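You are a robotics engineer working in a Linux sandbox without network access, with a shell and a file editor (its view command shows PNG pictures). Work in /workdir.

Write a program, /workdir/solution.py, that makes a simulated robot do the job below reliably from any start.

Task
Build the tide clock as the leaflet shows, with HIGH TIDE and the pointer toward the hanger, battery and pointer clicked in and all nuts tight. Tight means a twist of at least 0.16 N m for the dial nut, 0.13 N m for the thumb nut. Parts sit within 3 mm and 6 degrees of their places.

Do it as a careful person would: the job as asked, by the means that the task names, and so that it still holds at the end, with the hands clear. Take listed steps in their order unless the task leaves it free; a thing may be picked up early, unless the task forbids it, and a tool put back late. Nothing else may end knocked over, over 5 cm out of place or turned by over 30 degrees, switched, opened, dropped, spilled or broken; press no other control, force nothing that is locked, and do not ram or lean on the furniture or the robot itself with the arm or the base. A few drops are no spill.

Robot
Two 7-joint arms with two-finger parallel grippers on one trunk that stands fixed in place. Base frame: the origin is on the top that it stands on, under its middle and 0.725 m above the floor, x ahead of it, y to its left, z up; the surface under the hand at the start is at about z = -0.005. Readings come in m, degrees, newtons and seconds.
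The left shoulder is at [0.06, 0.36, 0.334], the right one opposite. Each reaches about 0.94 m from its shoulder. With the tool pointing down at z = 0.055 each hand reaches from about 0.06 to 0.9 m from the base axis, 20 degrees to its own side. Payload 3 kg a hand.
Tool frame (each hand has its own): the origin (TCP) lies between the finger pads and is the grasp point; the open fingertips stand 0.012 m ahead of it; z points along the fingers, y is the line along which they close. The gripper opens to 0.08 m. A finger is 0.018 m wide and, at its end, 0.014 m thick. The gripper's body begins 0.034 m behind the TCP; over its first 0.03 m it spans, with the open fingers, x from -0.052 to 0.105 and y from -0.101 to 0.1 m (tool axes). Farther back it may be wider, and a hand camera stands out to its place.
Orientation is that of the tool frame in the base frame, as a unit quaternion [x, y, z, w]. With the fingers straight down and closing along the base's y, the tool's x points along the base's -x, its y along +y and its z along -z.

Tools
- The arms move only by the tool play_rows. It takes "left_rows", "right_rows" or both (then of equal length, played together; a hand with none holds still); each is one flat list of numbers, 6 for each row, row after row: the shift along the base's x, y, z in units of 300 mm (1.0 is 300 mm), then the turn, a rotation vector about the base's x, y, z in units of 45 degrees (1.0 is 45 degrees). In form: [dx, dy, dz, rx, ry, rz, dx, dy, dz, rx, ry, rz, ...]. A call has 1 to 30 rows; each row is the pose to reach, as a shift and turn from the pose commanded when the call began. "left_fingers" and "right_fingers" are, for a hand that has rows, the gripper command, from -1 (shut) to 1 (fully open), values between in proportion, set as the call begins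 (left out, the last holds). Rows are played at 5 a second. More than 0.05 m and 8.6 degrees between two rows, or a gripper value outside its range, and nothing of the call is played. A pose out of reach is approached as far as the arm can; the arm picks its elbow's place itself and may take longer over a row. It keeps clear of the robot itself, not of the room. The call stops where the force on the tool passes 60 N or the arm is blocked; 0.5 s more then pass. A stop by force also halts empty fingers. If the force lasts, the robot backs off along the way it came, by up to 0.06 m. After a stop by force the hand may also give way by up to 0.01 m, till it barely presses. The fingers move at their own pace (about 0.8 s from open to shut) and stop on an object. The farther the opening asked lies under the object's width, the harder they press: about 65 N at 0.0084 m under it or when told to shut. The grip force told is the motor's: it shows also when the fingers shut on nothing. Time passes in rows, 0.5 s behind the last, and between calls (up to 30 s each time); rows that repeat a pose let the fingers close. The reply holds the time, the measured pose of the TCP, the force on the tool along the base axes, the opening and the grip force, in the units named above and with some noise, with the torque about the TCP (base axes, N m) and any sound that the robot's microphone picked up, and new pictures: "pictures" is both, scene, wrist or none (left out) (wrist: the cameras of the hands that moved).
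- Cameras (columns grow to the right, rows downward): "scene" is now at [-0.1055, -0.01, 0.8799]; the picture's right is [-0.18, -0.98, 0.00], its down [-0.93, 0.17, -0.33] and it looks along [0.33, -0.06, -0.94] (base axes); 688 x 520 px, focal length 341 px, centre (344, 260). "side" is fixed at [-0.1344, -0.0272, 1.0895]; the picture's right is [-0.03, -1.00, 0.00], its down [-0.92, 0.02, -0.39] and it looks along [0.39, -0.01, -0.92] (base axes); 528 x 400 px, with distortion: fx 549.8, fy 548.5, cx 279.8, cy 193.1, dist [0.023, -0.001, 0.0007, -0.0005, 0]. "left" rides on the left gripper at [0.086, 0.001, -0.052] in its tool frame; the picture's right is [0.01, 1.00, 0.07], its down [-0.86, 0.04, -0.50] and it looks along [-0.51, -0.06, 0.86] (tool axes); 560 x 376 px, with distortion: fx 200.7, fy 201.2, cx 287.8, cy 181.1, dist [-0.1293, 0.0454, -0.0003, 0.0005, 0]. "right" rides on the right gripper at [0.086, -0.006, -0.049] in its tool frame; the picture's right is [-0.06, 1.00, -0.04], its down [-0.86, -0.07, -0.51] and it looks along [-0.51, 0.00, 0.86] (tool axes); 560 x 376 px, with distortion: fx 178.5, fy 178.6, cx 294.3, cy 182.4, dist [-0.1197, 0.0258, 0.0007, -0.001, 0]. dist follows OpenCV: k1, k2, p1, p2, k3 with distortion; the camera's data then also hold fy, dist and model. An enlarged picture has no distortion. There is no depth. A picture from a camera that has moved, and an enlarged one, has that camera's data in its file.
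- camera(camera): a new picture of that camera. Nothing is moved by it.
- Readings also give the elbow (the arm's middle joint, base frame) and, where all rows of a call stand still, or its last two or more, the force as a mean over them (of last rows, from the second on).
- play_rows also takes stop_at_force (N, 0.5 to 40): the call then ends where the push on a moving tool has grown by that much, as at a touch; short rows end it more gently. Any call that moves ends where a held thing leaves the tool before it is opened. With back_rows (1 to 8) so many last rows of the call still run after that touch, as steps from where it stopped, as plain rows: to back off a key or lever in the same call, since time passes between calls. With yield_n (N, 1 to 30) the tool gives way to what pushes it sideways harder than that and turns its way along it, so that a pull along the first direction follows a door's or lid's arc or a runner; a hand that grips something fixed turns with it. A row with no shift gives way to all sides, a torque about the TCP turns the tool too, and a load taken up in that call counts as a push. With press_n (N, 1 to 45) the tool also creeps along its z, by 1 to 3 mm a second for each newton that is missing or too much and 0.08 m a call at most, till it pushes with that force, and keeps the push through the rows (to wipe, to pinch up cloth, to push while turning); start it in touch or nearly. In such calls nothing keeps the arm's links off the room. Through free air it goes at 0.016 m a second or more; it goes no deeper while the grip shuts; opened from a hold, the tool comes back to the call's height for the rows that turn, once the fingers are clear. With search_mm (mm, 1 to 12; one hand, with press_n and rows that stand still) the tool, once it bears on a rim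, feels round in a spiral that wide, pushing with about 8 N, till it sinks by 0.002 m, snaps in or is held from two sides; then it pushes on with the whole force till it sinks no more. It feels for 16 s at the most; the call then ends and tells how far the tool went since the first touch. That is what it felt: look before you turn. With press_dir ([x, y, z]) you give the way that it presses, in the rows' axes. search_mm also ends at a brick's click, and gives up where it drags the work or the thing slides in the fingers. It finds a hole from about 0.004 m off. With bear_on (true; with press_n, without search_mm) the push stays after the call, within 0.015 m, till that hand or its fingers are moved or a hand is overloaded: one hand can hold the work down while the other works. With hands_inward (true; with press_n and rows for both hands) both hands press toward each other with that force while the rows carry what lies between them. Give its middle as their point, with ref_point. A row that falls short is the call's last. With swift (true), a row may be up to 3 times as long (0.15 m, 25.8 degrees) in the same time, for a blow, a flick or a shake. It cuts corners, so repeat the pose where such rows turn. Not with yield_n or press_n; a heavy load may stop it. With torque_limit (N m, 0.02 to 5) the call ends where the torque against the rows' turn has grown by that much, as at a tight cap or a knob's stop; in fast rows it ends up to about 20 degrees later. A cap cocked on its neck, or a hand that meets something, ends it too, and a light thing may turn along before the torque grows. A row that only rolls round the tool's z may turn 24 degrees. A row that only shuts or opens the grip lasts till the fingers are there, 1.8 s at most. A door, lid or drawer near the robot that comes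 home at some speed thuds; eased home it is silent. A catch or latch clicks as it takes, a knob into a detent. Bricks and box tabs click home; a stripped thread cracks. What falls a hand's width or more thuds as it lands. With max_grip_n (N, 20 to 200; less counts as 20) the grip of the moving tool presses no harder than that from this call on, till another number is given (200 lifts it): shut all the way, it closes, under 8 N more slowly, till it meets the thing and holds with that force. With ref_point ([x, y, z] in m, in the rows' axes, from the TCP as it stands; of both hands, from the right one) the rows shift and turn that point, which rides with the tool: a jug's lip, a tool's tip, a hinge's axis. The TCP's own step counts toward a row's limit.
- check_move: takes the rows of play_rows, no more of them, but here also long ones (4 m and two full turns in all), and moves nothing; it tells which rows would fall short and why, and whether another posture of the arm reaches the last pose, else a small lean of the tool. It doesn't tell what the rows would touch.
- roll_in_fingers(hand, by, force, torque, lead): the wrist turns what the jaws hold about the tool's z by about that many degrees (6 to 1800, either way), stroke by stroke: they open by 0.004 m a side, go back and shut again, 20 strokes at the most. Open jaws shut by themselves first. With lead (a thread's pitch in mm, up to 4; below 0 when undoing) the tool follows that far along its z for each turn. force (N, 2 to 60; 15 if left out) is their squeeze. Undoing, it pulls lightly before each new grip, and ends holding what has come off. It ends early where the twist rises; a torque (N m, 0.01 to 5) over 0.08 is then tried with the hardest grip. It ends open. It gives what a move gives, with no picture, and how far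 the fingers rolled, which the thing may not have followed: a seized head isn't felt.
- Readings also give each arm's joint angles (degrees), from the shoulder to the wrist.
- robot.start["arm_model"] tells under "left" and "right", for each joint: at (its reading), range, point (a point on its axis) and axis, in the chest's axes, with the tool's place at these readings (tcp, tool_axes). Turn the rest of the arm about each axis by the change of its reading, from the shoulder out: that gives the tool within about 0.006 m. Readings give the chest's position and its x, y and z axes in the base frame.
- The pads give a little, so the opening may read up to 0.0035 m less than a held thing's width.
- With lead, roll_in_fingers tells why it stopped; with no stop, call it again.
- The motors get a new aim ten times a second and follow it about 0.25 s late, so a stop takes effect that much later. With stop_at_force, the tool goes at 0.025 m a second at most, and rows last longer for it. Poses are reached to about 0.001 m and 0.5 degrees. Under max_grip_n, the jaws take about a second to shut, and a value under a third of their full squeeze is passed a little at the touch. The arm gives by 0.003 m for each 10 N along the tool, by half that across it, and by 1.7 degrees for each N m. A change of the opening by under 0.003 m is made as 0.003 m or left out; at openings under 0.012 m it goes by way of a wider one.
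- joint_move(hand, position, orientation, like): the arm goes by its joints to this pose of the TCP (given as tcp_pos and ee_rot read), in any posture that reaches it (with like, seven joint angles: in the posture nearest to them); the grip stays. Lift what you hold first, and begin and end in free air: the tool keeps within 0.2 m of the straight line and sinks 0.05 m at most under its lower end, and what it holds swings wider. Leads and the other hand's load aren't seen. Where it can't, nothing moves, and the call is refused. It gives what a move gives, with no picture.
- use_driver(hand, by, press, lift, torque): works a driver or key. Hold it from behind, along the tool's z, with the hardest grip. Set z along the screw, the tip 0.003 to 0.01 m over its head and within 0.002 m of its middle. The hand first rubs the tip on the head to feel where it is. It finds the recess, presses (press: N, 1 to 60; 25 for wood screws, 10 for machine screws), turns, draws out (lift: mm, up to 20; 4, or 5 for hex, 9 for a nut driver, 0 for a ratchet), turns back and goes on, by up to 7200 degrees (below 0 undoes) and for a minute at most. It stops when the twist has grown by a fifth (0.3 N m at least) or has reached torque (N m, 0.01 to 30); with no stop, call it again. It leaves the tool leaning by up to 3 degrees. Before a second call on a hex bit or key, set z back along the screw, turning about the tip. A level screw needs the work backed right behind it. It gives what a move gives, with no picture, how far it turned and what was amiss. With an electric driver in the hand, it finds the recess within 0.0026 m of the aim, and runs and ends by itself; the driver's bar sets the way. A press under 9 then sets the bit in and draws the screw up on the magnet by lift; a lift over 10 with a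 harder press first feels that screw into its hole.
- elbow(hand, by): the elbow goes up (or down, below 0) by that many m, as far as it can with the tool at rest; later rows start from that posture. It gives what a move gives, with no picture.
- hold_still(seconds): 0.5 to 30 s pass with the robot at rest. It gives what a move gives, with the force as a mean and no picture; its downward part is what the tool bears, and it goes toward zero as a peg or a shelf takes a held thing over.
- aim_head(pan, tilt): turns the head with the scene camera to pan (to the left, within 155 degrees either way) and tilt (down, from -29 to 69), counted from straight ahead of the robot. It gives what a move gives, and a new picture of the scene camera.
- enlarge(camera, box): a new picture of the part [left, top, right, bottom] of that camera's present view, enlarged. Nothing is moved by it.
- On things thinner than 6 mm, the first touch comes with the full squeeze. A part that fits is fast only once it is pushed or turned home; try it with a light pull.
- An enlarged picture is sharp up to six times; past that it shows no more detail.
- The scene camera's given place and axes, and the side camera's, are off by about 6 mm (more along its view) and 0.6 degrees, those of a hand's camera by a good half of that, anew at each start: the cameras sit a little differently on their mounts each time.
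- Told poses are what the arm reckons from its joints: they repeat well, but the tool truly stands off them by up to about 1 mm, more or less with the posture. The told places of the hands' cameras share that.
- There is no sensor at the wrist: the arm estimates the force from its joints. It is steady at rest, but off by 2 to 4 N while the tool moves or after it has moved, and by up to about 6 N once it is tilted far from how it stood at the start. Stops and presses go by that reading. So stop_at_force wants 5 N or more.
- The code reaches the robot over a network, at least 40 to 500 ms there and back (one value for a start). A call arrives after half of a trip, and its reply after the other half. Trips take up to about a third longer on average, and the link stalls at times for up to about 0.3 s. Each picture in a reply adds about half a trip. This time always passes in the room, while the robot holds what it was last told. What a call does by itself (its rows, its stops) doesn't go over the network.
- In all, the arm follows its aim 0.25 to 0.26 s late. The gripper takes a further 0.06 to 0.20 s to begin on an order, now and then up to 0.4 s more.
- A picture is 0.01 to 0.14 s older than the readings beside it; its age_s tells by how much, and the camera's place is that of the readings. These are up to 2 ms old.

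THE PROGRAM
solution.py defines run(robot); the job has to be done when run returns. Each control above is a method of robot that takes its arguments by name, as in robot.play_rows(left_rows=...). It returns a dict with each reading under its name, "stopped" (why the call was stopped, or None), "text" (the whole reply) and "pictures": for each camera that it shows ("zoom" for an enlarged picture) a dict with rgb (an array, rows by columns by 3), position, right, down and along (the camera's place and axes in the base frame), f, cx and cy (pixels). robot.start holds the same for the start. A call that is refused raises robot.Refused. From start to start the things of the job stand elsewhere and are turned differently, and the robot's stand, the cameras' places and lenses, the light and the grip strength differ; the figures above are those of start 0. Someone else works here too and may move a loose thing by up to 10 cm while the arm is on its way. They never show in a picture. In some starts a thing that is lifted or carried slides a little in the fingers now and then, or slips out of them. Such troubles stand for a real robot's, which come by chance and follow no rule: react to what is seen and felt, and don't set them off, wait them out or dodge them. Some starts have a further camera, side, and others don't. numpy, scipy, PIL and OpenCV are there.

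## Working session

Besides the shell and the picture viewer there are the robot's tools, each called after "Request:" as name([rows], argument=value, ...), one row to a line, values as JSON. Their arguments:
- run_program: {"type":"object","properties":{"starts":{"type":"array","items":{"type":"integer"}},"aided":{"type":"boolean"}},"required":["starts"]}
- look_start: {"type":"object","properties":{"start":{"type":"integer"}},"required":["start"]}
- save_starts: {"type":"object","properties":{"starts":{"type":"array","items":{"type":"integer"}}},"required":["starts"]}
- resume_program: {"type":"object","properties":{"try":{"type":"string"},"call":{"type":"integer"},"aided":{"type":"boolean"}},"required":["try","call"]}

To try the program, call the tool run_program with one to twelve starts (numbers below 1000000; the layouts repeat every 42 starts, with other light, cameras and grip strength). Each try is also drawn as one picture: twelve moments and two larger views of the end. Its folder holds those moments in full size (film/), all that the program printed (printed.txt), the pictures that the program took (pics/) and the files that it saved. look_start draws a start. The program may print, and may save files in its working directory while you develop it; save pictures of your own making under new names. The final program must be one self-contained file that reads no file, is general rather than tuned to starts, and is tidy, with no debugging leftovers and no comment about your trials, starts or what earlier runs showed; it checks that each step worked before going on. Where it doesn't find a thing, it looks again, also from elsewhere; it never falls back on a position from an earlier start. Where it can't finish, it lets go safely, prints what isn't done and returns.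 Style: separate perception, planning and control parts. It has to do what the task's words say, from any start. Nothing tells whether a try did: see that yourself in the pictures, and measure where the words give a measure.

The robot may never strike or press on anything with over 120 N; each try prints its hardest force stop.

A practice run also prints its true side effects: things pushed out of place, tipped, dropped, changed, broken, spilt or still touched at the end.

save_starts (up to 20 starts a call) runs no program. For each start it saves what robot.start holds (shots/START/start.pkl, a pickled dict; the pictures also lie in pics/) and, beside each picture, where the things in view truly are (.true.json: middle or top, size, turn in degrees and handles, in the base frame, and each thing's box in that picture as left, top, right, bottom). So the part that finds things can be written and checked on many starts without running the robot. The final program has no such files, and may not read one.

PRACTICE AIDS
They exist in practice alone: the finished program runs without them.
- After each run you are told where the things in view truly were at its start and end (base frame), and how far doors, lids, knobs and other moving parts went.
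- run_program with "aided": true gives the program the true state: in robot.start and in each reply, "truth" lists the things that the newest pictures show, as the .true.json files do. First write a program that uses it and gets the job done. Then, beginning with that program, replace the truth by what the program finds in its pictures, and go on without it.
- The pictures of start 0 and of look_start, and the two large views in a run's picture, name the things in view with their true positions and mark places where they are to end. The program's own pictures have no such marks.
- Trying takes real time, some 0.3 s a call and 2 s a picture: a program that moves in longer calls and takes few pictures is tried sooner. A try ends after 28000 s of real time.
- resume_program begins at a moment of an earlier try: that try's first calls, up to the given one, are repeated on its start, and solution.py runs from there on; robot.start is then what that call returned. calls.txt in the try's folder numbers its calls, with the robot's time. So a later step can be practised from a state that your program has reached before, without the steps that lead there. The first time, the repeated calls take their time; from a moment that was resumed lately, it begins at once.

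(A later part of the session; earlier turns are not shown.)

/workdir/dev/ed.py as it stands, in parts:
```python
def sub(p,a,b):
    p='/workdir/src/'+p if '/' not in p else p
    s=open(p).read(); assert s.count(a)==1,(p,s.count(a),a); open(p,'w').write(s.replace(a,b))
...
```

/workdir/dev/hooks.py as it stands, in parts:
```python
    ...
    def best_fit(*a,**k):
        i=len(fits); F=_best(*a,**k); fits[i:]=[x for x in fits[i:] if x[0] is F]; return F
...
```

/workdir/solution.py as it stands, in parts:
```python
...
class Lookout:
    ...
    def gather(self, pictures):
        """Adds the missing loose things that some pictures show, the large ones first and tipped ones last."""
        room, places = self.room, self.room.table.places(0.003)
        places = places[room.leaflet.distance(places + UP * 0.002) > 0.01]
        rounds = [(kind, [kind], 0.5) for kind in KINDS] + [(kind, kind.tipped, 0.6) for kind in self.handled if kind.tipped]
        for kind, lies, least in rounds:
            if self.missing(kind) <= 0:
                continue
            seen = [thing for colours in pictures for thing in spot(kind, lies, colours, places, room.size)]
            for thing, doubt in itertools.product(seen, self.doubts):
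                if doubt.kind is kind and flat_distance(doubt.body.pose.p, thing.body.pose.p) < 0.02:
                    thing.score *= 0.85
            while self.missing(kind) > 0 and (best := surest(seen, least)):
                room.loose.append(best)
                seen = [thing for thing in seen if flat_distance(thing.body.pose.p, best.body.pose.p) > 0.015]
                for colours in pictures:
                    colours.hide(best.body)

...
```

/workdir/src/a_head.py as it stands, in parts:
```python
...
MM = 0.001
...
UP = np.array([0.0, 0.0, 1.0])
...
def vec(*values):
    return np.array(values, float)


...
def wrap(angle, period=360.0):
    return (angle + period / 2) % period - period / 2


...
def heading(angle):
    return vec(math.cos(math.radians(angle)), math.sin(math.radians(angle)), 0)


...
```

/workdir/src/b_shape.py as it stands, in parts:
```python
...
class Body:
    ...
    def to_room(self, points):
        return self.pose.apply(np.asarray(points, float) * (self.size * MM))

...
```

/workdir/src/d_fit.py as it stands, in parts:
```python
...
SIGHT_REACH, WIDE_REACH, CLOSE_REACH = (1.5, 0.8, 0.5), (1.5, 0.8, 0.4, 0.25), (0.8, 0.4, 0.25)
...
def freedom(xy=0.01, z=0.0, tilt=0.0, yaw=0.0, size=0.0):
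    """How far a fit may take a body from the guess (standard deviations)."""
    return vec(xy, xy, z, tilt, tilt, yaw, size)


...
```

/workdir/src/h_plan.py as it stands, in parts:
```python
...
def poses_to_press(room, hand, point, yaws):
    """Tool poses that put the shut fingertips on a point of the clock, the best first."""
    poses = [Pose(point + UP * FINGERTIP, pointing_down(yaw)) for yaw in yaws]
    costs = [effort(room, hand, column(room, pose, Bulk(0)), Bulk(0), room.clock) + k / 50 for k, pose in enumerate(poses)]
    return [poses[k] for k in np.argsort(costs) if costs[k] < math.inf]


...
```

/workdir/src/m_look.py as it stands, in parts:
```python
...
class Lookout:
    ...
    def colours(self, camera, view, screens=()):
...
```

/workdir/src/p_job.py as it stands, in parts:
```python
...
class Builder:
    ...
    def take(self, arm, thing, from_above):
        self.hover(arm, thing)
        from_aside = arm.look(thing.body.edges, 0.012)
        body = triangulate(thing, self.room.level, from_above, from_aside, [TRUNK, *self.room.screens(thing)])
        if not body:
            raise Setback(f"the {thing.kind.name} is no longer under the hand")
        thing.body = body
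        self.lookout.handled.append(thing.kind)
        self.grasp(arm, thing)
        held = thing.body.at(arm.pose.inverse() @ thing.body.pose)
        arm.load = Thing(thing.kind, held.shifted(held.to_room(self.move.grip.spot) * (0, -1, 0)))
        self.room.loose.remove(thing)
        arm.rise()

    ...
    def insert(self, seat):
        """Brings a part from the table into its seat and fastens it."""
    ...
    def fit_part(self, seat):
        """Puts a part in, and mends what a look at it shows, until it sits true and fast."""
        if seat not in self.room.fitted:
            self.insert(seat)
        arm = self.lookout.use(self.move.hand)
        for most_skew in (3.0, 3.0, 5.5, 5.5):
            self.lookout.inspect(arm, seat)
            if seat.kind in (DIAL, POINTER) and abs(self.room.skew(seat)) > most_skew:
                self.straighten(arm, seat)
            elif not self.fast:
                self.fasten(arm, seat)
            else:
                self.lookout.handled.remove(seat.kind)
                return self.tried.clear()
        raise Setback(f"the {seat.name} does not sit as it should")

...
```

```bash
cd /workdir && cat src/m_look.py && grep -n "class Thing" -A22 src/*.py
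```

```text
# ======================================================================================
# Control: looking
# ======================================================================================

HEAD_TILES = list(itertools.product(((-0.1, 0.36), (0.26, 0.78)), ((-0.68, 0.08), (-0.08, 0.64))))
OUT_OF_THE_HEADS_SIGHT = [(0.19, -0.47), (0.33, -0.54), (0.11, 0.0), (0.19, 0.47), (0.33, 0.54)]
SEARCH_DISC = Shape().circle(100, 0, 16).tube(0, 100, 0, 1)


class Lookout:
    """Takes the pictures that keep the room's map true, and lets one arm at a time into the room.

    doubts are sightings that led to nothing. handled lists the kinds of the things that were gripped but are not
    in the clock, and so may have tipped over or fallen onto something.
    """

    def __init__(self, robot, room, arms):
        self.robot, self.room, self.arms = robot, room, arms
        self.head = None
        self.doubts = []
        self.handled = []

    def colours(self, camera, view, screens=()):
        room = self.room
        places = room.table.places(0.008)
        places = places[view.shows(view.project(places))]
        for body in room.obstacles:
            places = places[body.distance(places + UP * 0.002) > 0.012]
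        if len(places) > 20:
            camera.tone = main_tone(tones(view.sample(view.project(places))), camera.tone)
        tone = main_tone(tones(view.smooth[::8, ::8]).reshape(-1, 3)) if camera.tone is None else camera.tone
        return Colours(view, tone, [*room.fixtures, *screens])

    def missing(self, kind):
        wanted = 1 if kind is REST else sum(seat.kind is kind and seat not in self.room.fitted for seat in SEATS)
        return wanted - sum(thing.kind is kind for thing in self.room.loose)

    def gather(self, pictures):
        """Adds the missing loose things that some pictures show, the large ones first and tipped ones last."""
        room, places = self.room, self.room.table.places(0.003)
        places = places[room.leaflet.distance(places + UP * 0.002) > 0.01]
        rounds = [(kind, [kind], 0.5) for kind in KINDS] + [(kind, kind.tipped, 0.6) for kind in set(self.handled) if kind.tipped]
        for kind, lies, least in rounds:
            if self.missing(kind) <= 0:
                continue
            seen = [thing for colours in pictures for thing in spot(kind, lies, colours, places, room.size)]
            for thing, doubt in itertools.product(seen, self.doubts):
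                if doubt.kind is kind and flat_distance(doubt.body.pose.p, thing.body.pose.p) < 0.02:
                    thing.score *= 0.85
            while self.missing(kind) > 0 and (best := surest(seen, least)):
                room.loose.append(best)
                seen = [thing for thing in seen if flat_distance(thing.body.pose.p, best.body.pose.p) > 0.015]
                for colours in pictures:
                    colours.hide(best.body)

    def find_clock(self, overview):
        """Finds the case, with whatever is in it, from the head; at first its size is open, too."""
        room = self.room
        kind, sizes = (room.clock.kind, [room.size]) if room.clock else (CASE, [1.0, 0.9, 0.95, 1.05, 1.1])
        seen = []
        for place in overview.peaks(kind.shape, room.table.places(0.006), sizes[0], 3):
            colours = self.colours(self.head, self.head.look(ORIGIN, place[None], 0.15))
            for size in sizes:
                seen += [(thing, colours.view) for thing in spot(kind, [kind], colours, patch(place, 0.021, 0.003), size, 1)]
            if surest((thing for thing, _ in seen), 0.75):
                break
        clock = surest(thing for thing, _ in seen)
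        if not clock and self.handled:
            clock = room.clock  # a lost part may be covering it; a hand looks at it again before anything is put in
        if not clock:
            raise Setback("the case is not to be seen")
        if not room.clock:
            clock.body = fit(clock.body, [dict(seen)[clock]], freedom(yaw=3, size=0.03), reach=(2, 1, 0.6)).body
        room.clock, room.size = clock, clock.body.size

    def survey(self):
        """Maps the table anew from the head, with both arms out of the way."""
        room = self.room
        for arm in self.arms.values():
            arm.park()
        if not self.head:
            self.head = Camera(self.robot, "scene", self.robot.aim_head(pan=0, tilt=69)["pictures"]["scene"], ORIGIN)
        overview = self.colours(self.head, self.head.look(ORIGIN))
        if not room.leaflet:
            room.leaflet = find_leaflet(overview, room.table)
            overview.hide(room.leaflet)
        self.find_clock(overview)
        room.loose = []
        self.gather([self.colours(self.head, self.head.look(ORIGIN, lattice(xs, ys, room.level)), [room.clock.body])
                     for xs, ys in HEAD_TILES])

    def search_table(self, kind):
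        """Looks over the table with the hands' cameras until a missing thing turns up."""
        room = self.room
        places = np.vstack([[(x, y, room.level) for x, y in OUT_OF_THE_HEADS_SIGHT],
                            *(lattice((0.05, 0.22, 0.39, 0.56), y, room.level) for y in np.arange(-0.54, 0.55, 0.18))])
        for place in places[room.table.covers(places, -0.04)]:
            if any(fixture.distance(place[None] + UP * 0.01)[0] < 0 for fixture in room.fixtures):
                continue
            arm = self.use(nearer_hand(place))
            disc = Body(SEARCH_DISC, Pose(place))
            if self.hover_over(arm, disc, arm.aim):
                self.gather([self.colours(arm.camera, arm.look(disc.edges, 0.02), room.screens())])
            if any(thing.kind is kind for thing in room.loose):
                return

    def look_round(self, arm, place, span):
        """Slanting views from two sides of all that lies within a span of a place."""
        disc, views = Body(SEARCH_DISC, Pose(place).raised(0.04)), []
        middle = bearing(place - SHOULDERS[arm.hand]) + MIDDLE_TWIST[arm.hand]
        for twist in (70, -70):
            if self.hover_over(arm, disc, Pose(place, pointing_down(middle + twist)), slant=25):
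                views.append(arm.look(disc.pose.apply(around(span, 0)), 0.02))
        return views

    def search_tops(self, seat):
        """Looks for a part that a hand has lost on the clock, and on the other large things, and gives it if it is there."""
        room, kind = self.room, seat.kind
        span, landed = 0.075 + 0.8 * kind.shape.radius * MM, room.seated(seat).at_height(room.height(seat.landing))
        hosts = [thing.body for thing in room.things if thing.kind is not kind and thing.body.radius > 0.055]
        for host, arm in itertools.product(hosts, sorted(self.arms.values(), key=lambda arm: arm.parked)):
            views = self.look_round(self.use(arm.hand), host.pose.p, span) if arm.calibrated else []
            if len(views) == 2:
                colours = self.colours(arm.camera, views[0])
                thing = spot_perched(kind, colours, views[1], Ground(room.level, hosts), landed, host.pose.p, span)
                if thing.score > 0.55:
                    return thing
        return None

    def find(self, seat):
        """The loose thing that is to go into a seat."""
        def known(least=0.0):
            return surest((thing for thing in self.room.loose if thing.kind is seat.kind), least)

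        if seat.kind in self.handled and not known(0.7) and (perched := self.search_tops(seat)):
            self.room.loose = [thing for thing in self.room.loose if thing is not known()] + [perched]
            return perched
        if not known():
            self.search_table(seat.kind)
        if not known():
            raise Setback(f"the {seat.name} is nowhere to be seen")
        return known()

    def use(self, hand):
        """Gives the room to one arm."""
        arm = self.arms[hand]
        for other in self.arms.values():
            if other is not arm:
                other.park()
        if not arm.calibrated:
            self.calibrate(arm)
        return arm

    def hover_over(self, arm, body, like, opening=None, distance=None, slant=0):
        bulk = replace(arm.bulk, opening=opening or arm.opening)
        poses = viewpoints(self.room, arm.hand, arm.camera, body, like, bulk, distance, slant)
        return any(arm.travel(pose, opening) for pose in itertools.islice(poses, 10))

    def find_again(self, arm, thing, view, span, least):
        """Tells whether a view shows a thing within a span of its known place with some score, and notes where."""
        room = self.room
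        colours = self.colours(arm.camera, view, room.screens(thing))
        kind = thing.kind if arm.calibrated else replace(thing.kind, heights=(0, -7, 7, -14, 14))
        lies = [kind, *kind.tipped] if kind in self.handled else [kind]
        seen = spot(kind, lies, colours, patch(thing.body.pose.at_height(room.level).p, span, 0.003), room.size, 2)
        found = surest([*seen, confirm(kind, colours, thing.body, (-3, 0, 3) if thing.lie.symmetry else (0,))], least)
        if found:
            thing.body, thing.score = found.body, found.score
        return bool(found)

    def tell_lie(self, arm, thing, from_above):
        """Settles, with a second look from aside, on which face and on what a thing lies; tells whether it is there."""
        room, kind, place = self.room, thing.kind, thing.body.pose.at_height(self.room.level).p
        if not self.hover_over(arm, thing.body, arm.aim, distance=0.13 + thing.body.radius, slant=50):
            return False
        from_aside = arm.look(thing.body.edges, 0.016)
        colours, places = self.colours(arm.camera, from_above, room.screens(thing)), patch(place, 0.012, 0.003)
        lies = [replace(lie, heights=(height,)) for lie in (kind, *kind.tipped) for height in lie.heights]
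        bodies = [seen.body for lie in lies for seen in spot(kind, [lie], colours, places, room.size, 1)]
        flat = best_fit(bodies or [thing.body], [from_above, from_aside], freedom(z=0.5 * MM, yaw=3), colours.screens, SIGHT_REACH)
        found = Thing(kind, flat.body, flat.score(), thing.perched and not bodies)
        if found.score < 0.7:
            ground, colours = Ground(room.level, room.screens(thing)), self.colours(arm.camera, from_above)
            perched = spot_perched(kind, colours, from_aside, ground, thing.body, place, 0.024)
            found = perched if perched.score > found.score + 0.1 else found
        if found.score > 0.4:
            thing.body, thing.perched = found.body, found.perched
        return found.score > 0.5

    def study(self, arm, thing, like, opening=None, distance=None):
        """Looks down on a thing from close by, following it if it has been moved, and returns that view."""
        slant = 0
        for _ in range(4):
            if not self.hover_over(arm, thing.body, like, opening, distance, slant):
                break
            view = arm.look(thing.body.edges, 0.022)
            there = not thing.perched and self.find_again(arm, thing, view, 0.021, 0.45 if thing.kind.symmetry else 0.6)
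            if thing.kind in self.handled and self.tell_lie(arm, thing, view) or there:
                return view
            if not self.find_again(arm, thing, arm.look(), 0.135, 0.53):
                if slant:
                    break
                slant, distance = 30, 0.24
        self.doubts.append(thing)
        raise Setback(f"the {thing.kind.name} does not show where it was seen")

    def touch_rim(self, arm):
        """The height at which the shut fingers meet the case's rim, or what lies on it, and that height in the drawing."""
        room = self.room
        drawn = max([RIM_HEIGHT, *(seat.place[2] + seat.kind.shape.height for seat in room.fitted if seat.kind in (DIAL, RING))])
        for angle in sorted((90, 270, 45, 135, 225, 315), key=lambda a: abs(wrap(a + room.clock.body.pose.yaw, 180)), reverse=True):
            point = room.clock.body.to_room(67 * heading(angle) + UP * drawn)
            for pose in poses_to_press(room, arm.hand, point, room.clock.body.pose.yaw + angle + vec(0, 180)):
                if arm.travel(pose.raised(0.018), 0.0) and arm.feel_down(pose.p[2] - 0.018):
                    return arm.pose.p[2] - FINGERTIP, drawn
        raise Setback(f"the {arm.hand} hand did not meet the case's rim")

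    def calibrate(self, arm):
        """Finds how a hand's camera truly sits, and the table's height and the parts' size, on the case."""
        room, clock = self.room, self.room.clock
        known, views, sightings = clock.body.pose.p, [], []
        middle = bearing(known - SHOULDERS[arm.hand]) + MIDDLE_TWIST[arm.hand]
        sense = np.sign(Posture(arm.hand, arm.aim).twist) or 1
        for twist, distance in ((110, None), (20, 0.16), (-70, 0.24), (-130, 0.16)):
            views.append(self.study(arm, clock, Pose(known, pointing_down(middle + sense * twist)), 0.0, distance))
            sightings.append(clock.body)
            clock.body = clock.body.at_height(room.level)
        found = fit_camera(sightings, views, room.level, 0.004)
        if not found:
            raise Setback("the pictures of the case do not agree")
        clock.body = found.body
        touched, drawn = self.touch_rim(arm)
        arm.rise()
        found = fit_camera(sightings, [*views, arm.look(clock.body.edges, 0.006)], touched - drawn * found.body.size * MM, 0.0)
        measured = any(other.calibrated for other in self.arms.values())
        if not found or measured and abs(found.body.pose.p[2] - room.level) > 4 * MM:
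            raise Setback("the case does not stand where the hand felt it")
        offset = found.body.pose.p - known
        if measured or np.linalg.norm(offset) > 0.025:
            offset = offset * (0, 0, 1)
        room.correct(offset, found.body.size)
        self.head.error = self.head.error + np.r_[offset @ self.head.mount.R, 0, 0, 0]
        clock.body, arm.camera.error, arm.calibrated = found.body, found.camera_error, True

    def fix_clock(self, view, screens, by_movement=False):
        """Makes the clock's place exact by the edges of the case alone, or of the movement alone."""
        room, clock = self.room, self.room.clock
        pieces = [replace(clock.body, shape=CASE.shape), *(room.seated(seat) for seat in SEATS if seat in room.fitted)]
        guide, turns = (pieces.pop(1), [0]) if by_movement else (pieces.pop(0), [0, -1.5, 1.5])
        found = best_fit([guide.swung(angle) for angle in turns], [view], freedom(xy=0.6 * MM, z=0.5 * MM, yaw=max(turns) / 2),
                         [*screens, *pieces], CLOSE_REACH, bias=0.12)
        if found.score() > 0.45:
            exact = view.slide(found.body, guide.pose.p[2]).pose @ guide.pose.inverse() @ clock.body.pose
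            clock.body = clock.body.at(Pose.upright(exact.p, exact.yaw))

    def track_clock(self, arm, screens=()):
        """Tells whether the clock is still about where it was, and notes its exact place."""
        clock = self.room.clock
        view = arm.look(clock.body.edges, 0.006)
        body = search(clock.body, view, 3 * MM, (0, -2, 2), screens, cells=4)
        found = fit(body, [view], freedom(z=1 * MM, yaw=2), screens)
        if found.score() < 0.4:
            return False
        clock.body = view.slide(found.body, self.room.level)
        self.fix_clock(view, screens)
        return True

    def line_up(self, arm, seat):
        """Measures, in one picture, how the load sits in the fingers and where that stands which is to take it."""
        room, carried, tool = self.room, arm.carried, arm.pose
        view = arm.look(np.vstack([carried.edges, room.seated(seat).edges]), 0.008)
        view.screens, screens = [arm.fingers], [room.clock.body]
        turning = 3 * bool(seat.kind.symmetry)
        found = fit(carried, [view], freedom(xy=0.4 * MM, z=0.5 * MM, tilt=0.5, yaw=turning), screens, CLOSE_REACH, tool.p)
        if found.score() < 0.7:
            guesses = [search(carried, view, 6 * MM, screens=screens), *slides(carried, tool)]
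            slid = best_fit(guesses, [view], freedom(xy=1.5 * MM, z=2 * MM, tilt=3, yaw=turning), screens, pivot=tool.p)
            found = slid if slid.score() > found.score() + 0.1 else found
        if found.score() < 0.35:
            return False
        arm.load.body = carried.at(tool.inverse() @ found.body.pose)
        if found.body.pose.p[2] > room.height(seat.entry):
            self.fix_clock(view, [found.body], seat.on_shaft)
        return True

    def inspect(self, arm, seat):
        """Looks at a part in the clock, from several sides if need be, and notes how it sits or that it is not there."""
        room = self.room
        for aside in (0, 90, -180):
            self.study(arm, room.clock, arm.aim.nudged(vec(0, 0, 0, 0, 0, aside)))
            self.track_clock(arm, [room.seated(seat)])
            part, screens = room.seated(seat), [room.clock_without(seat)]
            view = arm.look(part.edges, 0.01)
            turns = sorted(range(-18, 19, 3), key=abs) if seat.kind.symmetry else [0]
            found = fit(search(part, view, 3 * MM, turns, screens, cells=6), [view], freedom(z=0.7 * MM, yaw=max(turns)), screens)
            if found.score() > 0.4 and flat_distance(found.body.pose.p, part.pose.p) < 3.5 * MM:
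                return room.build_in(seat, view.slide(found.body, part.pose.p[2]))
        room.build_in(seat, None)
        raise Setback(f"the {seat.name} is not in its place")

    def watch_turning(self, arm, seat, most):
        """How far the clock has turned with the nut that the hand is on, in degrees clockwise."""
        room, clock = self.room, self.room.clock
        body, nut = room.clock_without(seat), room.seated(seat)
        view = arm.look(body.edges, 0.004)
        turns = {0.0, likeliest_turn(body, nut.pose.p, np.arange(4, -most - 6, -1.0), view, [nut])}
        found = max((fit(body.swung(angle, nut.pose.p), [view], freedom(z=1 * MM, yaw=2), [nut], reach)
                     for angle in turns for reach in (WIDE_REACH, CLOSE_REACH)), key=Fit.score)
        if found.share() < 0.3:
            raise Setback("the clock has moved away under the hand")
        clock.body = clock.body.at(view.slide(found.body, room.level).pose)
        return wrap(body.pose.yaw - found.body.pose.yaw)

    def gauge_nut(self, arm, seat):
        """How far the nut between the fingers seems to stand above its seat."""
        room = self.room
        nut, known = room.seated(seat), room.clock_without(seat)
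        view = arm.look(nut.edges, 0.016)
        clock = fit(known, [view], freedom(xy=1 * MM), [nut], CLOSE_REACH).body
        guesses = [nut.shifted(clock.pose.p - known.pose.p + UP * rise) for rise in vec(0, -1, 1) * MM]
        found = best_fit(guesses, [view], freedom(xy=0.0, z=1 * MM), [clock], reach=(0.5, 0.3, 0.2))
        return room.gap(seat) + found.body.pose.p[2] - nut.pose.p[2]


src/c_models.py:268:class Thing:
src/c_models.py-269-    """One thing of a kind, where it was last seen, how sure that sighting was, and whether it lies on other things."""
src/c_models.py-270-    kind: Kind
src/c_models.py-271-    body: Body
src/c_models.py-272-    score: float = 1.0
src/c_models.py-273-    perched: bool = False
src/c_models.py-274-
src/c_models.py-275-    @property
src/c_models.py-276-    def lie(self):
src/c_models.py-277-        """The kind that tells how the thing looks and is held, the way it lies now."""
src/c_models.py-278-        return next((kind for kind in self.kind.tipped if kind.shape is self.body.shape), self.kind)
src/c_models.py-279-
src/c_models.py-280-
src/c_models.py-281-@dataclass(eq=False)
src/c_models.py-282-class Seat:
src/c_models.py-283-    """Where a part belongs, in the case's drawing.
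src/c_models.py-284-
src/c_models.py-285-    On its way down its foot may first meet something at the height entry. Below the height inside it has found
src/c_models.py-286-    its way in, and it comes to rest at about landing, from where it is pressed or screwed home.
src/c_models.py-287-    A part on the shaft follows the movement's play in the case. It is put in turned by lead, if a nut will drag it back.
src/c_models.py-288-    """
src/c_models.py-289-    name: str
src/c_models.py-290-    kind: Kind
```

```bash
cd /workdir && sed -n 1,40p src/a_head.py && awk 'length>130{print FILENAME": "FNR": "length}' src/*.py
```

```text
"""Builds the tide clock: movement, battery, dial, dial nut, pointer, ring and two thumb nuts.

The file has five parts: geometry, part models, perception, planning, and control with the job.
Lengths are in metres, except in the part models, which are drawn in millimetres at nominal size.
"""
import itertools
import math
from copy import copy
from dataclasses import dataclass, field, replace
from functools import cached_property, lru_cache

import cv2
import numpy as np
from scipy.spatial.transform import Rotation

MM = 0.001
HANDS = ("left", "right")
UP = np.array([0.0, 0.0, 1.0])


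# ======================================================================================
# Geometry
# ======================================================================================

def vec(*values):
    return np.array(values, float)


def unit(v):
    return v / np.maximum(np.linalg.norm(v, axis=-1, keepdims=True), 1e-12)


def wrap(angle, period=360.0):
    return (angle + period / 2) % period - period / 2


def turn(rotvec):
    """Rotation matrix of a rotation vector in degrees."""
    return cv2.Rodrigues(np.radians(np.asarray(rotvec, float)))[0]

src/m_look.py: 180: 131
src/m_look.py: 211: 132
```

```bash
cd /workdir && cat dev/ed.py && python - <<'E'
import sys; sys.path.insert(0,'dev')
from ed import sub
sub('src/a_head.py',"import math\nfrom copy","import math\nfrom collections import Counter\nfrom copy")
sub('src/m_look.py',"handled lists the kinds of the things","handled counts, by kind, the things")
sub('src/m_look.py',"self.handled = []","self.handled = Counter()")
sub('src/m_look.py',"for kind in set(self.handled) if","for kind in self.handled if")
sub('src/p_job.py',"self.lookout.handled.append(thing.kind)","self.lookout.handled[thing.kind] += 1")
sub('src/p_job.py',"self.lookout.handled.remove(seat.kind)","self.lookout.handled -= Counter([seat.kind])")
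sub('src/m_look.py',"""        flat = best_fit(bodies or [thing.body], [from_above, from_aside], freedom(z=0.5 * MM, yaw=3), colours.screens, SIGHT_REACH)
""","""        views = [from_above, from_aside]
        flat = best_fit(bodies or [thing.body], views, freedom(z=0.5 * MM, yaw=3), colours.screens, SIGHT_REACH)
""")
sub('src/m_look.py',"""        for angle in sorted((90, 270, 45, 135, 225, 315), key=lambda a: abs(wrap(a + room.clock.body.pose.yaw, 180)), reverse=True):
            point = room.clock.body.to_room(67 * heading(angle) + UP * drawn)
            for pose in poses_to_press(room, arm.hand, point, room.clock.body.pose.yaw + angle + vec(0, 180)):
""","""        yaw = room.clock.body.pose.yaw
        for angle in sorted((90, 270, 45, 135, 225, 315), key=lambda angle: abs(wrap(angle + yaw, 180)), reverse=True):
            point = room.clock.body.to_room(67 * heading(angle) + UP * drawn)
            for pose in poses_to_press(room, arm.hand, point, yaw + angle + vec(0, 180)):
""")
E
sed -n 10,16p src/m_look.py; python build.py dev/x_log.py; cat dev/hooks.py | head -80
```

```text
def sub(p,a,b):
    p='/workdir/src/'+p if '/' not in p else p
    s=open(p).read(); assert s.count(a)==1,(p,s.count(a),a); open(p,'w').write(s.replace(a,b))
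def between(p,a,b,new):
    p='/workdir/src/'+p if '/' not in p else p
    s=open(p).read(); i=s.index(a); j=s.index(b,i+1) if b else len(s); open(p,'w').write(s[:i]+new+s[j:])
class Lookout:
    """Takes the pictures that keep the room's map true, and lets one arm at a time into the room.

    doubts are sightings that led to nothing. handled counts, by kind, the things that were gripped but are not
    in the clock, and so may have tipped over or fallen onto something.
    """

import sys,time,pickle,traceback,os,numpy as np,cv2
SKIP=('left_','right_','chest','head','clock','left joints','right joints')
def go(G,robot,main,stop_on_setback=False):
    log=open('log.txt','w',buffering=1); t0=time.time(); N=[0]; TR={}; depth=[0]; clock=[0]; out=sys.stdout
    def L(*a): print('%3d %4.0f'%(N[0],clock[0]),*a,file=log)
    G['L']=L; G['TR']=TR; G['N']=N
    def P(*a): L('PRINT',*a); print('[%d]'%N[0],*a,file=out)
    G['print']=P
    f3=lambda v,k=1000:'['+' '.join('%.1f'%(x*k) for x in v)+']'
    class Proxy:
        start=robot.start; Refused=robot.Refused
        def __reduce__(s): return (int,())
        def __getattr__(s,name):
            def call(**kw):
                N[0]+=1
                if N[0]>2600 or time.time()-t0>5400: raise RuntimeError('dev limit')
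                try: o=getattr(robot,name)(**kw)
                except robot.Refused as e: L('  . REFUSED',name,e); raise
                clock[0]=o.get('clock',clock[0])
                if o.get('truth') is not None: TR[N[0]]=o['truth']
                h=kw.get('hand') or next((h for h in('left','right') if h+'_rows' in kw),None)
                ex=' | '.join(l for l in o['text'].split('\n') if not l.startswith(SKIP)).replace("the force on the tool changed by as much as was asked; the commanded pose now lies on the row's line, as far along as the tool got",'FORCE')
                if name=='check_move': L('  . check',h,'ok' if 'every row' in ex else ex[:260])
                elif h: L('  .',name[:5],h[0],len(kw.get(h+'_rows',()))//6,f3(o[h+'_tcp_pos']),'F',f3(o[h+'_ft_force'],1),'Tz',o[h+'_ft_torque'][2],'w%.1f'%(o[h+'_grip_width']*1e3),'q',np.round(o[h+'_joint angles']).astype(int).tolist(),ex[:200])
                else: L('  .',name,kw.get('camera',''))
                return o
            return call
    fits=[]; _fit=G['fit']
    def fit(body,views,free,screens=(),*a,**k):
        F=_fit(body,views,free,screens,*a,**k); fits.append((F,views,list(screens),body)); return F
    G['fit']=fit; _best=G['best_fit']
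    def best_fit(*a,**k):
        i=len(fits); F=_best(*a,**k); fits[i:]=[x for x in fits[i:] if x[0] is F]; return F
    G['best_fit']=best_fit
    _look=G['Camera'].look
    def look(s,*a,**k): v=_look(s,*a,**k); v.n=N[0]; return v
    G['Camera'].look=look
    OFF={'case':('wooden clock case',-21),'movement':('clock movement',4),'dial':('tide dial',0),'ring':('porthole ring',0),'battery':('clock battery',0),'dial nut':('dial nut',0),'pointer':('clock pointer',-17),'thumb nut':('thumb nut',0)}
    def kindname(b): return next((k.name for k in G['KINDS'] if any(l.shape is b.shape for l in (k,*k.tipped))),'leaflet' if b.shape is G['LEAFLET'] else 'case')
    def err(b,n=None):
        name=kindname(b)
        if name not in OFF or not TR: return ''
        T=[t for k in ([n] if n in TR else sorted(TR)[-5:]) for t in TR[k] if t['name']==OFF[name][0]]
        if not T: return 'no-truth'
        d=lambda t:b.pose.p-np.array([*(np.array(t['centre'])+G['heading'](t['yaw']+90)*OFF[name][1]*b.size*.001)[:2],t['centre'][2]-.007*b.size if name=='battery' else t['foot_top_z'][0]])
        t=min(T,key=lambda t:np.linalg.norm(d(t))); sym=0 if 'nut' in name else 180 if name=='ring' else 360
        return 'ERR'+f3(d(t))+(' y%.1f'%G['wrap'](b.pose.yaw-t['yaw'],sym) if sym else '')+(' truetilt%d'%t['tilt'] if t['tilt'] else '')
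    G['err']=err
    def show(b): return '%s %s yaw%.1f'%(kindname(b)+''.join('*%d'%i for k in G['KINDS'] for i,l in enumerate(k.tipped) if l.shape is b.shape),f3(b.pose.p),b.pose.yaw)+(' tilt%.1f'%b.pose.tilt if b.pose.tilt>0.01 else '')
    def save(tag,F):
        os.makedirs('ov',exist_ok=True); ims={}
        for f,views,screens,_ in F:
            for v in views:
                im=ims.setdefault(getattr(v,'n',0),cv2.resize(v.rgb,None,fx=1.5,fy=1.5,interpolation=cv2.INTER_CUBIC))
                t=G['Trace'](f.body,v,screens)
                if len(t.index):
                    for p,q in zip(t.pixels,t.nearest_edges(.0003)[1]):
                        c=((p+0.5)*1.5-0.5)*16; cv2.circle(im,(int(c[0]),int(c[1])),18,(0,255,0) if q>0.4 else (255,0,255),-1,cv2.LINE_AA,4)
        for n,im in ims.items(): cv2.imwrite('ov_%03d_%s.jpg'%(n,tag),im[...,::-1],[1,88])
    def hook(owner,name,mode):
        f=owner[name] if isinstance(owner,dict) else getattr(owner,name)
        def w(*a,**k):
            i=len(fits)
            if mode=='step': L('>>',name,*[getattr(x,'name',None) or getattr(getattr(x,'kind',None),'name','') for x in a[1:]],getattr(getattr(a[0],'seat',0),'name',''),'real%.0f'%(time.time()-t0))
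            if name=='fit_part':
                B=a[0]; G['BUILDER']=B
                class Pk(pickle.Pickler):
                    def persistent_id(s,o): return ids.get(id(o))
                ids={id(o):k for k,o in consts().items()}; Pk(open('state_%d.pkl'%N[0],'wb')).dump((B,a[1]))
            r=None
            try: r=f(*a,**k); return r
            finally:
                F=fits[i:]
                if name=='inspect': F=[x for x in F if kindname(x[0].body)!='case']
                if name=='tell_lie': F=F[-1:]
                if mode=='fits':
                    for x,v,_,b0 in F: L(' ',name,show(x.body),'d',f3(x.body.pose.p-b0.pose.p),'sc%.2f n%d'%(x.score(),len(x.trust)),err(x.body,v[-1].n))
                    save(name,F)
                if name=='find_again':
                    th=a[2]; L(' ',name,r,show(th.body),'sc%.2f'%th.score,err(th.body,a[3].n)); save(name,[x for x in F if x[0].body is th.body] or F[-1:])
```

Request:
run_program(starts=[91,109,69,70,72,73,75,76], aided=true)

```text
start 91: the program ran to its end; ended at 795 s after 777 calls; force stops 0; side effects: none; picture: runs/048_start91/film.png
truly, at the start (base frame, m): wooden clock case middle [0.227, 0.098, 0.028], turned -17.0 degrees; clock movement middle [0.382, 0.119, 0.018], turned -26.0 degrees; tide dial middle [0.516, 0.277, -0.001], turned 101.0 degrees; porthole ring middle [0.413, -0.146, 0.002], turned -169.0 degrees; clock battery middle [0.354, 0.283, 0.0], turned -94.0 degrees; dial nut middle [0.424, 0.023, -0.003], turned 74.0 degrees; clock pointer middle [0.186, -0.186, -0.001], turned -29.0 degrees; thumb nut middle [0.379, -0.26, -0.001], turned -92.0 degrees; thumb nut middle [0.495, -0.002, -0.001], turned 161.0 degrees; leaflet middle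 [0.676, -0.004, 0.123], turned -100.0 degrees
truly, at the end (base frame, m): wooden clock case middle [0.235, 0.08, 0.028], turned -45.0 degrees; clock movement middle [0.216, 0.061, 0.025], turned -46.0 degrees; tide dial middle [0.219, 0.064, 0.034], turned -44.0 degrees; porthole ring middle [0.219, 0.063, 0.039], turned 135.0 degrees; clock battery middle [0.203, 0.048, 0.019], turned -45.0 degrees; dial nut middle [0.219, 0.064, 0.036], turned 48.0 degrees; clock pointer middle [0.232, 0.077, 0.049], turned -45.0 degrees; thumb nut middle [0.167, 0.116, 0.056], turned -73.0 degrees; thumb nut middle [0.272, 0.011, 0.056], turned 89.0 degrees
[777] The tide clock is built.

start 109: the program ran to its end; ended at 851 s after 677 calls; force stops 0; side effects: none; picture: runs/048_start109/film.png
truly, at the start (base frame, m): wooden clock case middle [0.264, 0.03, 0.029], turned 91.0 degrees; clock movement middle [0.372, 0.184, 0.019], turned 93.0 degrees; tide dial middle [0.501, 0.292, 0.0], turned 22.0 degrees; porthole ring middle [0.442, -0.221, 0.004], turned -74.0 degrees; clock battery middle [0.252, -0.162, 0.001], turned 140.0 degrees; dial nut middle [0.189, -0.094, -0.002], turned -55.0 degrees; clock pointer middle [0.248, 0.232, 0.001], turned 169.0 degrees; thumb nut middle [0.27, -0.343, 0.001], turned 115.0 degrees; thumb nut middle [0.361, -0.399, 0.001], turned 156.0 degrees; leaflet middle [0.657, -0.003, 0.124], turned -90.0 degrees
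truly, at the end (base frame, m): wooden clock case middle [0.267, 0.05, 0.029], turned 65.0 degrees; clock movement middle [0.29, 0.039, 0.026], turned 65.0 degrees; tide dial middle [0.287, 0.041, 0.035], turned 66.0 degrees; porthole ring middle [0.442, -0.221, 0.004], turned -74.0 degrees; clock battery middle [0.307, 0.031, 0.02], turned 65.0 degrees; dial nut middle [0.287, 0.041, 0.036], turned -87.0 degrees; clock pointer middle [0.248, 0.232, 0.001], turned 169.0 degrees; thumb nut middle [0.27, -0.343, 0.001], turned 115.0 degrees; thumb nut middle [0.361, -0.399, 0.001], turned 156.0 degrees
[396] Setback: the fingers met something above the pointer
[434] Setback: the fingers met something above the pointer
[473] Setback: the fingers met something above the pointer
[511] Setback: the fingers met something above the pointer
[550] Setback: the fingers met something above the pointer
[588] Setback: the fingers met something above the pointer
[627] Setback: the fingers met something above the pointer
[665] Setback: the fingers met something above the pointer
[677] Not done: pointer, ring, first thumb nut, second thumb nut

start 69: the program ran to its end; ended at 974 s after 833 calls; force stops 0; side effects: none; picture: runs/048_start69/film.png
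truly, at the start (base frame, m): wooden clock case middle [0.403, 0.103, 0.025], turned -124.0 degrees; clock movement middle [0.297, 0.388, 0.016], turned -105.0 degrees; tide dial middle [0.482, 0.281, -0.001], turned 145.0 degrees; porthole ring middle [0.155, 0.145, 0.003], turned -149.0 degrees; clock battery middle [0.313, -0.179, 0.0], turned -101.0 degrees; dial nut middle [0.363, 0.356, -0.002], turned -92.0 degrees; clock pointer middle [0.357, 0.439, 0.006], turned 163.0 degrees; thumb nut middle [0.306, -0.111, 0.0], turned 153.0 degrees; thumb nut middle [0.386, -0.014, 0.0], turned -102.0 degrees; leaflet middle [0.662, 0.115, 0.128], turned -102.0 degrees
truly, at the end (base frame, m): wooden clock case middle [0.393, 0.11, 0.025], turned 160.0 degrees; clock movement middle [0.401, 0.132, 0.022], turned 159.0 degrees; tide dial middle [0.4, 0.128, 0.03], turned 161.0 degrees; porthole ring middle [0.399, 0.128, 0.034], turned -21.0 degrees; clock battery middle [0.407, 0.147, 0.017], turned 159.0 degrees; dial nut middle [0.4, 0.128, 0.032], turned 112.0 degrees; clock pointer middle [0.394, 0.113, 0.043], turned 159.0 degrees; thumb nut middle [0.339, 0.151, 0.049], turned -87.0 degrees; thumb nut middle [0.46, 0.106, 0.049], turned -166.0 degrees
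[340] Setback: the pointer is no longer under the hand
[833] The tide clock is built.

start 70: the program ran to its end; ended at 1474 s after 966 calls; force stops 0; side effects: none; picture: runs/048_start70/film.png
truly, at the start (base frame, m): wooden clock case middle [0.35, 0.033, 0.024], turned 66.0 degrees; clock movement middle [0.095, -0.007, 0.015], turned -163.0 degrees; tide dial middle [0.405, -0.283, -0.002], turned -41.0 degrees; porthole ring middle [0.327, 0.309, 0.001], turned 74.0 degrees; clock battery middle [0.155, -0.244, -0.001], turned -131.0 degrees; dial nut middle [0.236, -0.214, -0.004], turned 85.0 degrees; clock pointer middle [0.23, 0.245, 0.004], turned 0.0 degrees; thumb nut middle [0.177, -0.307, -0.002], turned -42.0 degrees; thumb nut middle [0.237, -0.099, -0.002], turned -55.0 degrees; leaflet middle [0.622, 0.012, 0.122], turned -84.0 degrees
truly, at the end (base frame, m): wooden clock case middle [0.374, 0.081, 0.024], turned -59.0 degrees; clock movement middle [0.353, 0.069, 0.021], turned -59.0 degrees; tide dial middle [0.356, 0.071, 0.03], turned -57.0 degrees; porthole ring middle [0.357, 0.07, 0.034], turned -59.0 degrees; clock battery middle [0.339, 0.06, 0.017], turned -59.0 degrees; dial nut middle [0.357, 0.071, 0.031], turned 73.0 degrees; clock pointer middle [0.371, 0.079, 0.043], turned -59.0 degrees; thumb nut middle [0.322, 0.128, 0.05], turned 14.0 degrees; thumb nut middle [0.391, 0.013, 0.05], turned -54.0 degrees
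[966] The tide clock is built.

start 72: the program ran to its end; ended at 964 s after 835 calls; force stops 0; side effects: none; picture: runs/048_start72/film.png
truly, at the start (base frame, m): wooden clock case middle [0.337, -0.063, 0.035], turned -77.0 degrees; clock movement middle [0.197, 0.045, 0.025], turned -25.0 degrees; tide dial middle [0.404, 0.167, 0.006], turned 153.0 degrees; porthole ring middle [0.358, -0.295, 0.009], turned 77.0 degrees; clock battery middle [0.161, 0.141, 0.007], turned -65.0 degrees; dial nut middle [0.242, -0.38, 0.004], turned -152.0 degrees; clock pointer middle [0.271, -0.458, 0.006], turned 153.0 degrees; thumb nut middle [0.258, -0.241, 0.006], turned -111.0 degrees; thumb nut middle [0.467, -0.156, 0.006], turned -30.0 degrees; leaflet middle [0.63, -0.054, 0.125], turned -87.0 degrees
truly, at the end (base frame, m): wooden clock case middle [0.344, -0.069, 0.035], turned -147.0 degrees; clock movement middle [0.329, -0.046, 0.032], turned -147.0 degrees; tide dial middle [0.332, -0.05, 0.041], turned -146.0 degrees; porthole ring middle [0.332, -0.049, 0.046], turned 33.0 degrees; clock battery middle [0.32, -0.031, 0.026], turned -147.0 degrees; dial nut middle [0.332, -0.05, 0.042], turned 41.0 degrees; clock pointer middle [0.342, -0.065, 0.055], turned -146.0 degrees; thumb nut middle [0.393, -0.01, 0.063], turned 140.0 degrees; thumb nut middle [0.27, -0.09, 0.063], turned 157.0 degrees
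[835] The tide clock is built.

start 73: the program ran to its end; ended at 1742 s after 1154 calls; force stops 0; side effects: none; picture: runs/048_start73/film.png
truly, at the start (base frame, m): wooden clock case middle [0.36, -0.083, 0.026], turned 97.0 degrees; clock movement middle [0.096, -0.023, 0.016], turned -112.0 degrees; tide dial middle [0.405, 0.157, -0.002], turned -7.0 degrees; porthole ring middle [0.31, -0.366, 0.001], turned 179.0 degrees; clock battery middle [0.383, -0.234, -0.001], turned 137.0 degrees; dial nut middle [0.163, -0.485, -0.004], turned 42.0 degrees; clock pointer middle [0.243, 0.085, -0.002], turned 10.0 degrees; thumb nut middle [0.156, -0.116, -0.002], turned 174.0 degrees; thumb nut middle [0.213, -0.285, -0.002], turned -93.0 degrees; leaflet middle [0.586, -0.158, 0.122], turned -100.0 degrees
truly, at the end (base frame, m): wooden clock case middle [0.35, -0.069, 0.026], turned -60.0 degrees; clock movement middle [0.328, -0.082, 0.023], turned -60.0 degrees; tide dial middle [0.332, -0.079, 0.032], turned -59.0 degrees; porthole ring middle [0.331, -0.08, 0.036], turned 120.0 degrees; clock battery middle [0.313, -0.091, 0.017], turned -61.0 degrees; dial nut middle [0.332, -0.08, 0.033], turned -87.0 degrees; clock pointer middle [0.347, -0.072, 0.046], turned -61.0 degrees; thumb nut middle [0.296, -0.018, 0.053], turned -42.0 degrees; thumb nut middle [0.367, -0.142, 0.053], turned -2.0 degrees
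[98] Setback: the left hand was stopped on its way up: stopped in row 3 (left hand): the held thing left the tool; the commanded pose is now the measured one
[442] Setback: the right hand did not get through: stopped in row 3 (right hand): the held thing left the tool; the commanded pose is now the measured one
[1154] The tide clock is built.

start 75: the program ran to its end; ended at 1289 s after 1068 calls; force stops 0; side effects: none; picture: runs/048_start75/film.png
truly, at the start (base frame, m): wooden clock case middle [0.365, 0.005, 0.03], turned 84.0 degrees; clock movement middle [0.208, 0.047, 0.022], turned 159.0 degrees; tide dial middle [0.428, 0.207, 0.005], turned 11.0 degrees; porthole ring middle [0.542, -0.332, 0.008], turned -6.0 degrees; clock battery middle [0.375, -0.147, 0.006], turned -112.0 degrees; dial nut middle [0.378, -0.386, 0.004], turned 126.0 degrees; clock pointer middle [0.248, 0.206, 0.012], turned -171.0 degrees; thumb nut middle [0.315, -0.377, 0.006], turned 125.0 degrees; thumb nut middle [0.27, -0.088, 0.006], turned 160.0 degrees; leaflet middle [0.657, -0.004, 0.125], turned -80.0 degrees
truly, at the end (base frame, m): wooden clock case middle [0.362, 0.022, 0.03], turned 10.0 degrees; clock movement middle [0.366, -0.002, 0.028], turned 10.0 degrees; tide dial middle [0.365, 0.002, 0.036], turned 11.0 degrees; porthole ring middle [0.365, 0.002, 0.04], turned 10.0 degrees; clock battery middle [0.369, -0.017, 0.023], turned 10.0 degrees; dial nut middle [0.365, 0.002, 0.037], turned -80.0 degrees; clock pointer middle [0.362, 0.018, 0.048], turned 11.0 degrees; thumb nut middle [0.428, 0.014, 0.055], turned -82.0 degrees; thumb nut middle [0.302, -0.009, 0.055], turned -157.0 degrees
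[256] Setback: the right hand was stopped on its way up: stopped in row 4 (right hand): the held thing left the tool; the commanded pose is now the measured one
[811] Setback: the clock is not under the hand
[870] Setback: the clock is not under the hand
[1068] The tide clock is built.

start 76: the program ran to its end; ended at 897 s after 867 calls; force stops 0; side effects: none; picture: runs/048_start76/film.png
truly, at the start (base frame, m): wooden clock case middle [0.317, -0.029, 0.031], turned -92.0 degrees; clock movement middle [0.106, -0.132, 0.021], turned -119.0 degrees; tide dial middle [0.265, 0.211, 0.003], turned -70.0 degrees; porthole ring middle [0.269, -0.521, 0.006], turned 90.0 degrees; clock battery middle [0.182, 0.123, 0.004], turned -112.0 degrees; dial nut middle [0.516, -0.281, 0.001], turned 33.0 degrees; clock pointer middle [0.219, -0.272, 0.003], turned -148.0 degrees; thumb nut middle [0.337, -0.214, 0.003], turned -134.0 degrees; thumb nut middle [0.141, -0.029, 0.003], turned -50.0 degrees; leaflet middle [0.554, 0.106, 0.126], turned -73.0 degrees
truly, at the end (base frame, m): wooden clock case middle [0.363, -0.047, 0.031], turned 134.0 degrees; clock movement middle [0.381, -0.029, 0.028], turned 134.0 degrees; tide dial middle [0.378, -0.031, 0.037], turned 135.0 degrees; porthole ring middle [0.378, -0.032, 0.041], turned 134.0 degrees; clock battery middle [0.394, -0.017, 0.022], turned 134.0 degrees; dial nut middle [0.378, -0.032, 0.038], turned -76.0 degrees; clock pointer middle [0.366, -0.044, 0.05], turned 134.0 degrees; thumb nut middle [0.329, 0.018, 0.058], turned 96.0 degrees; thumb nut middle [0.428, -0.083, 0.058], turned -93.0 degrees
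[867] The tide clock is built.
```

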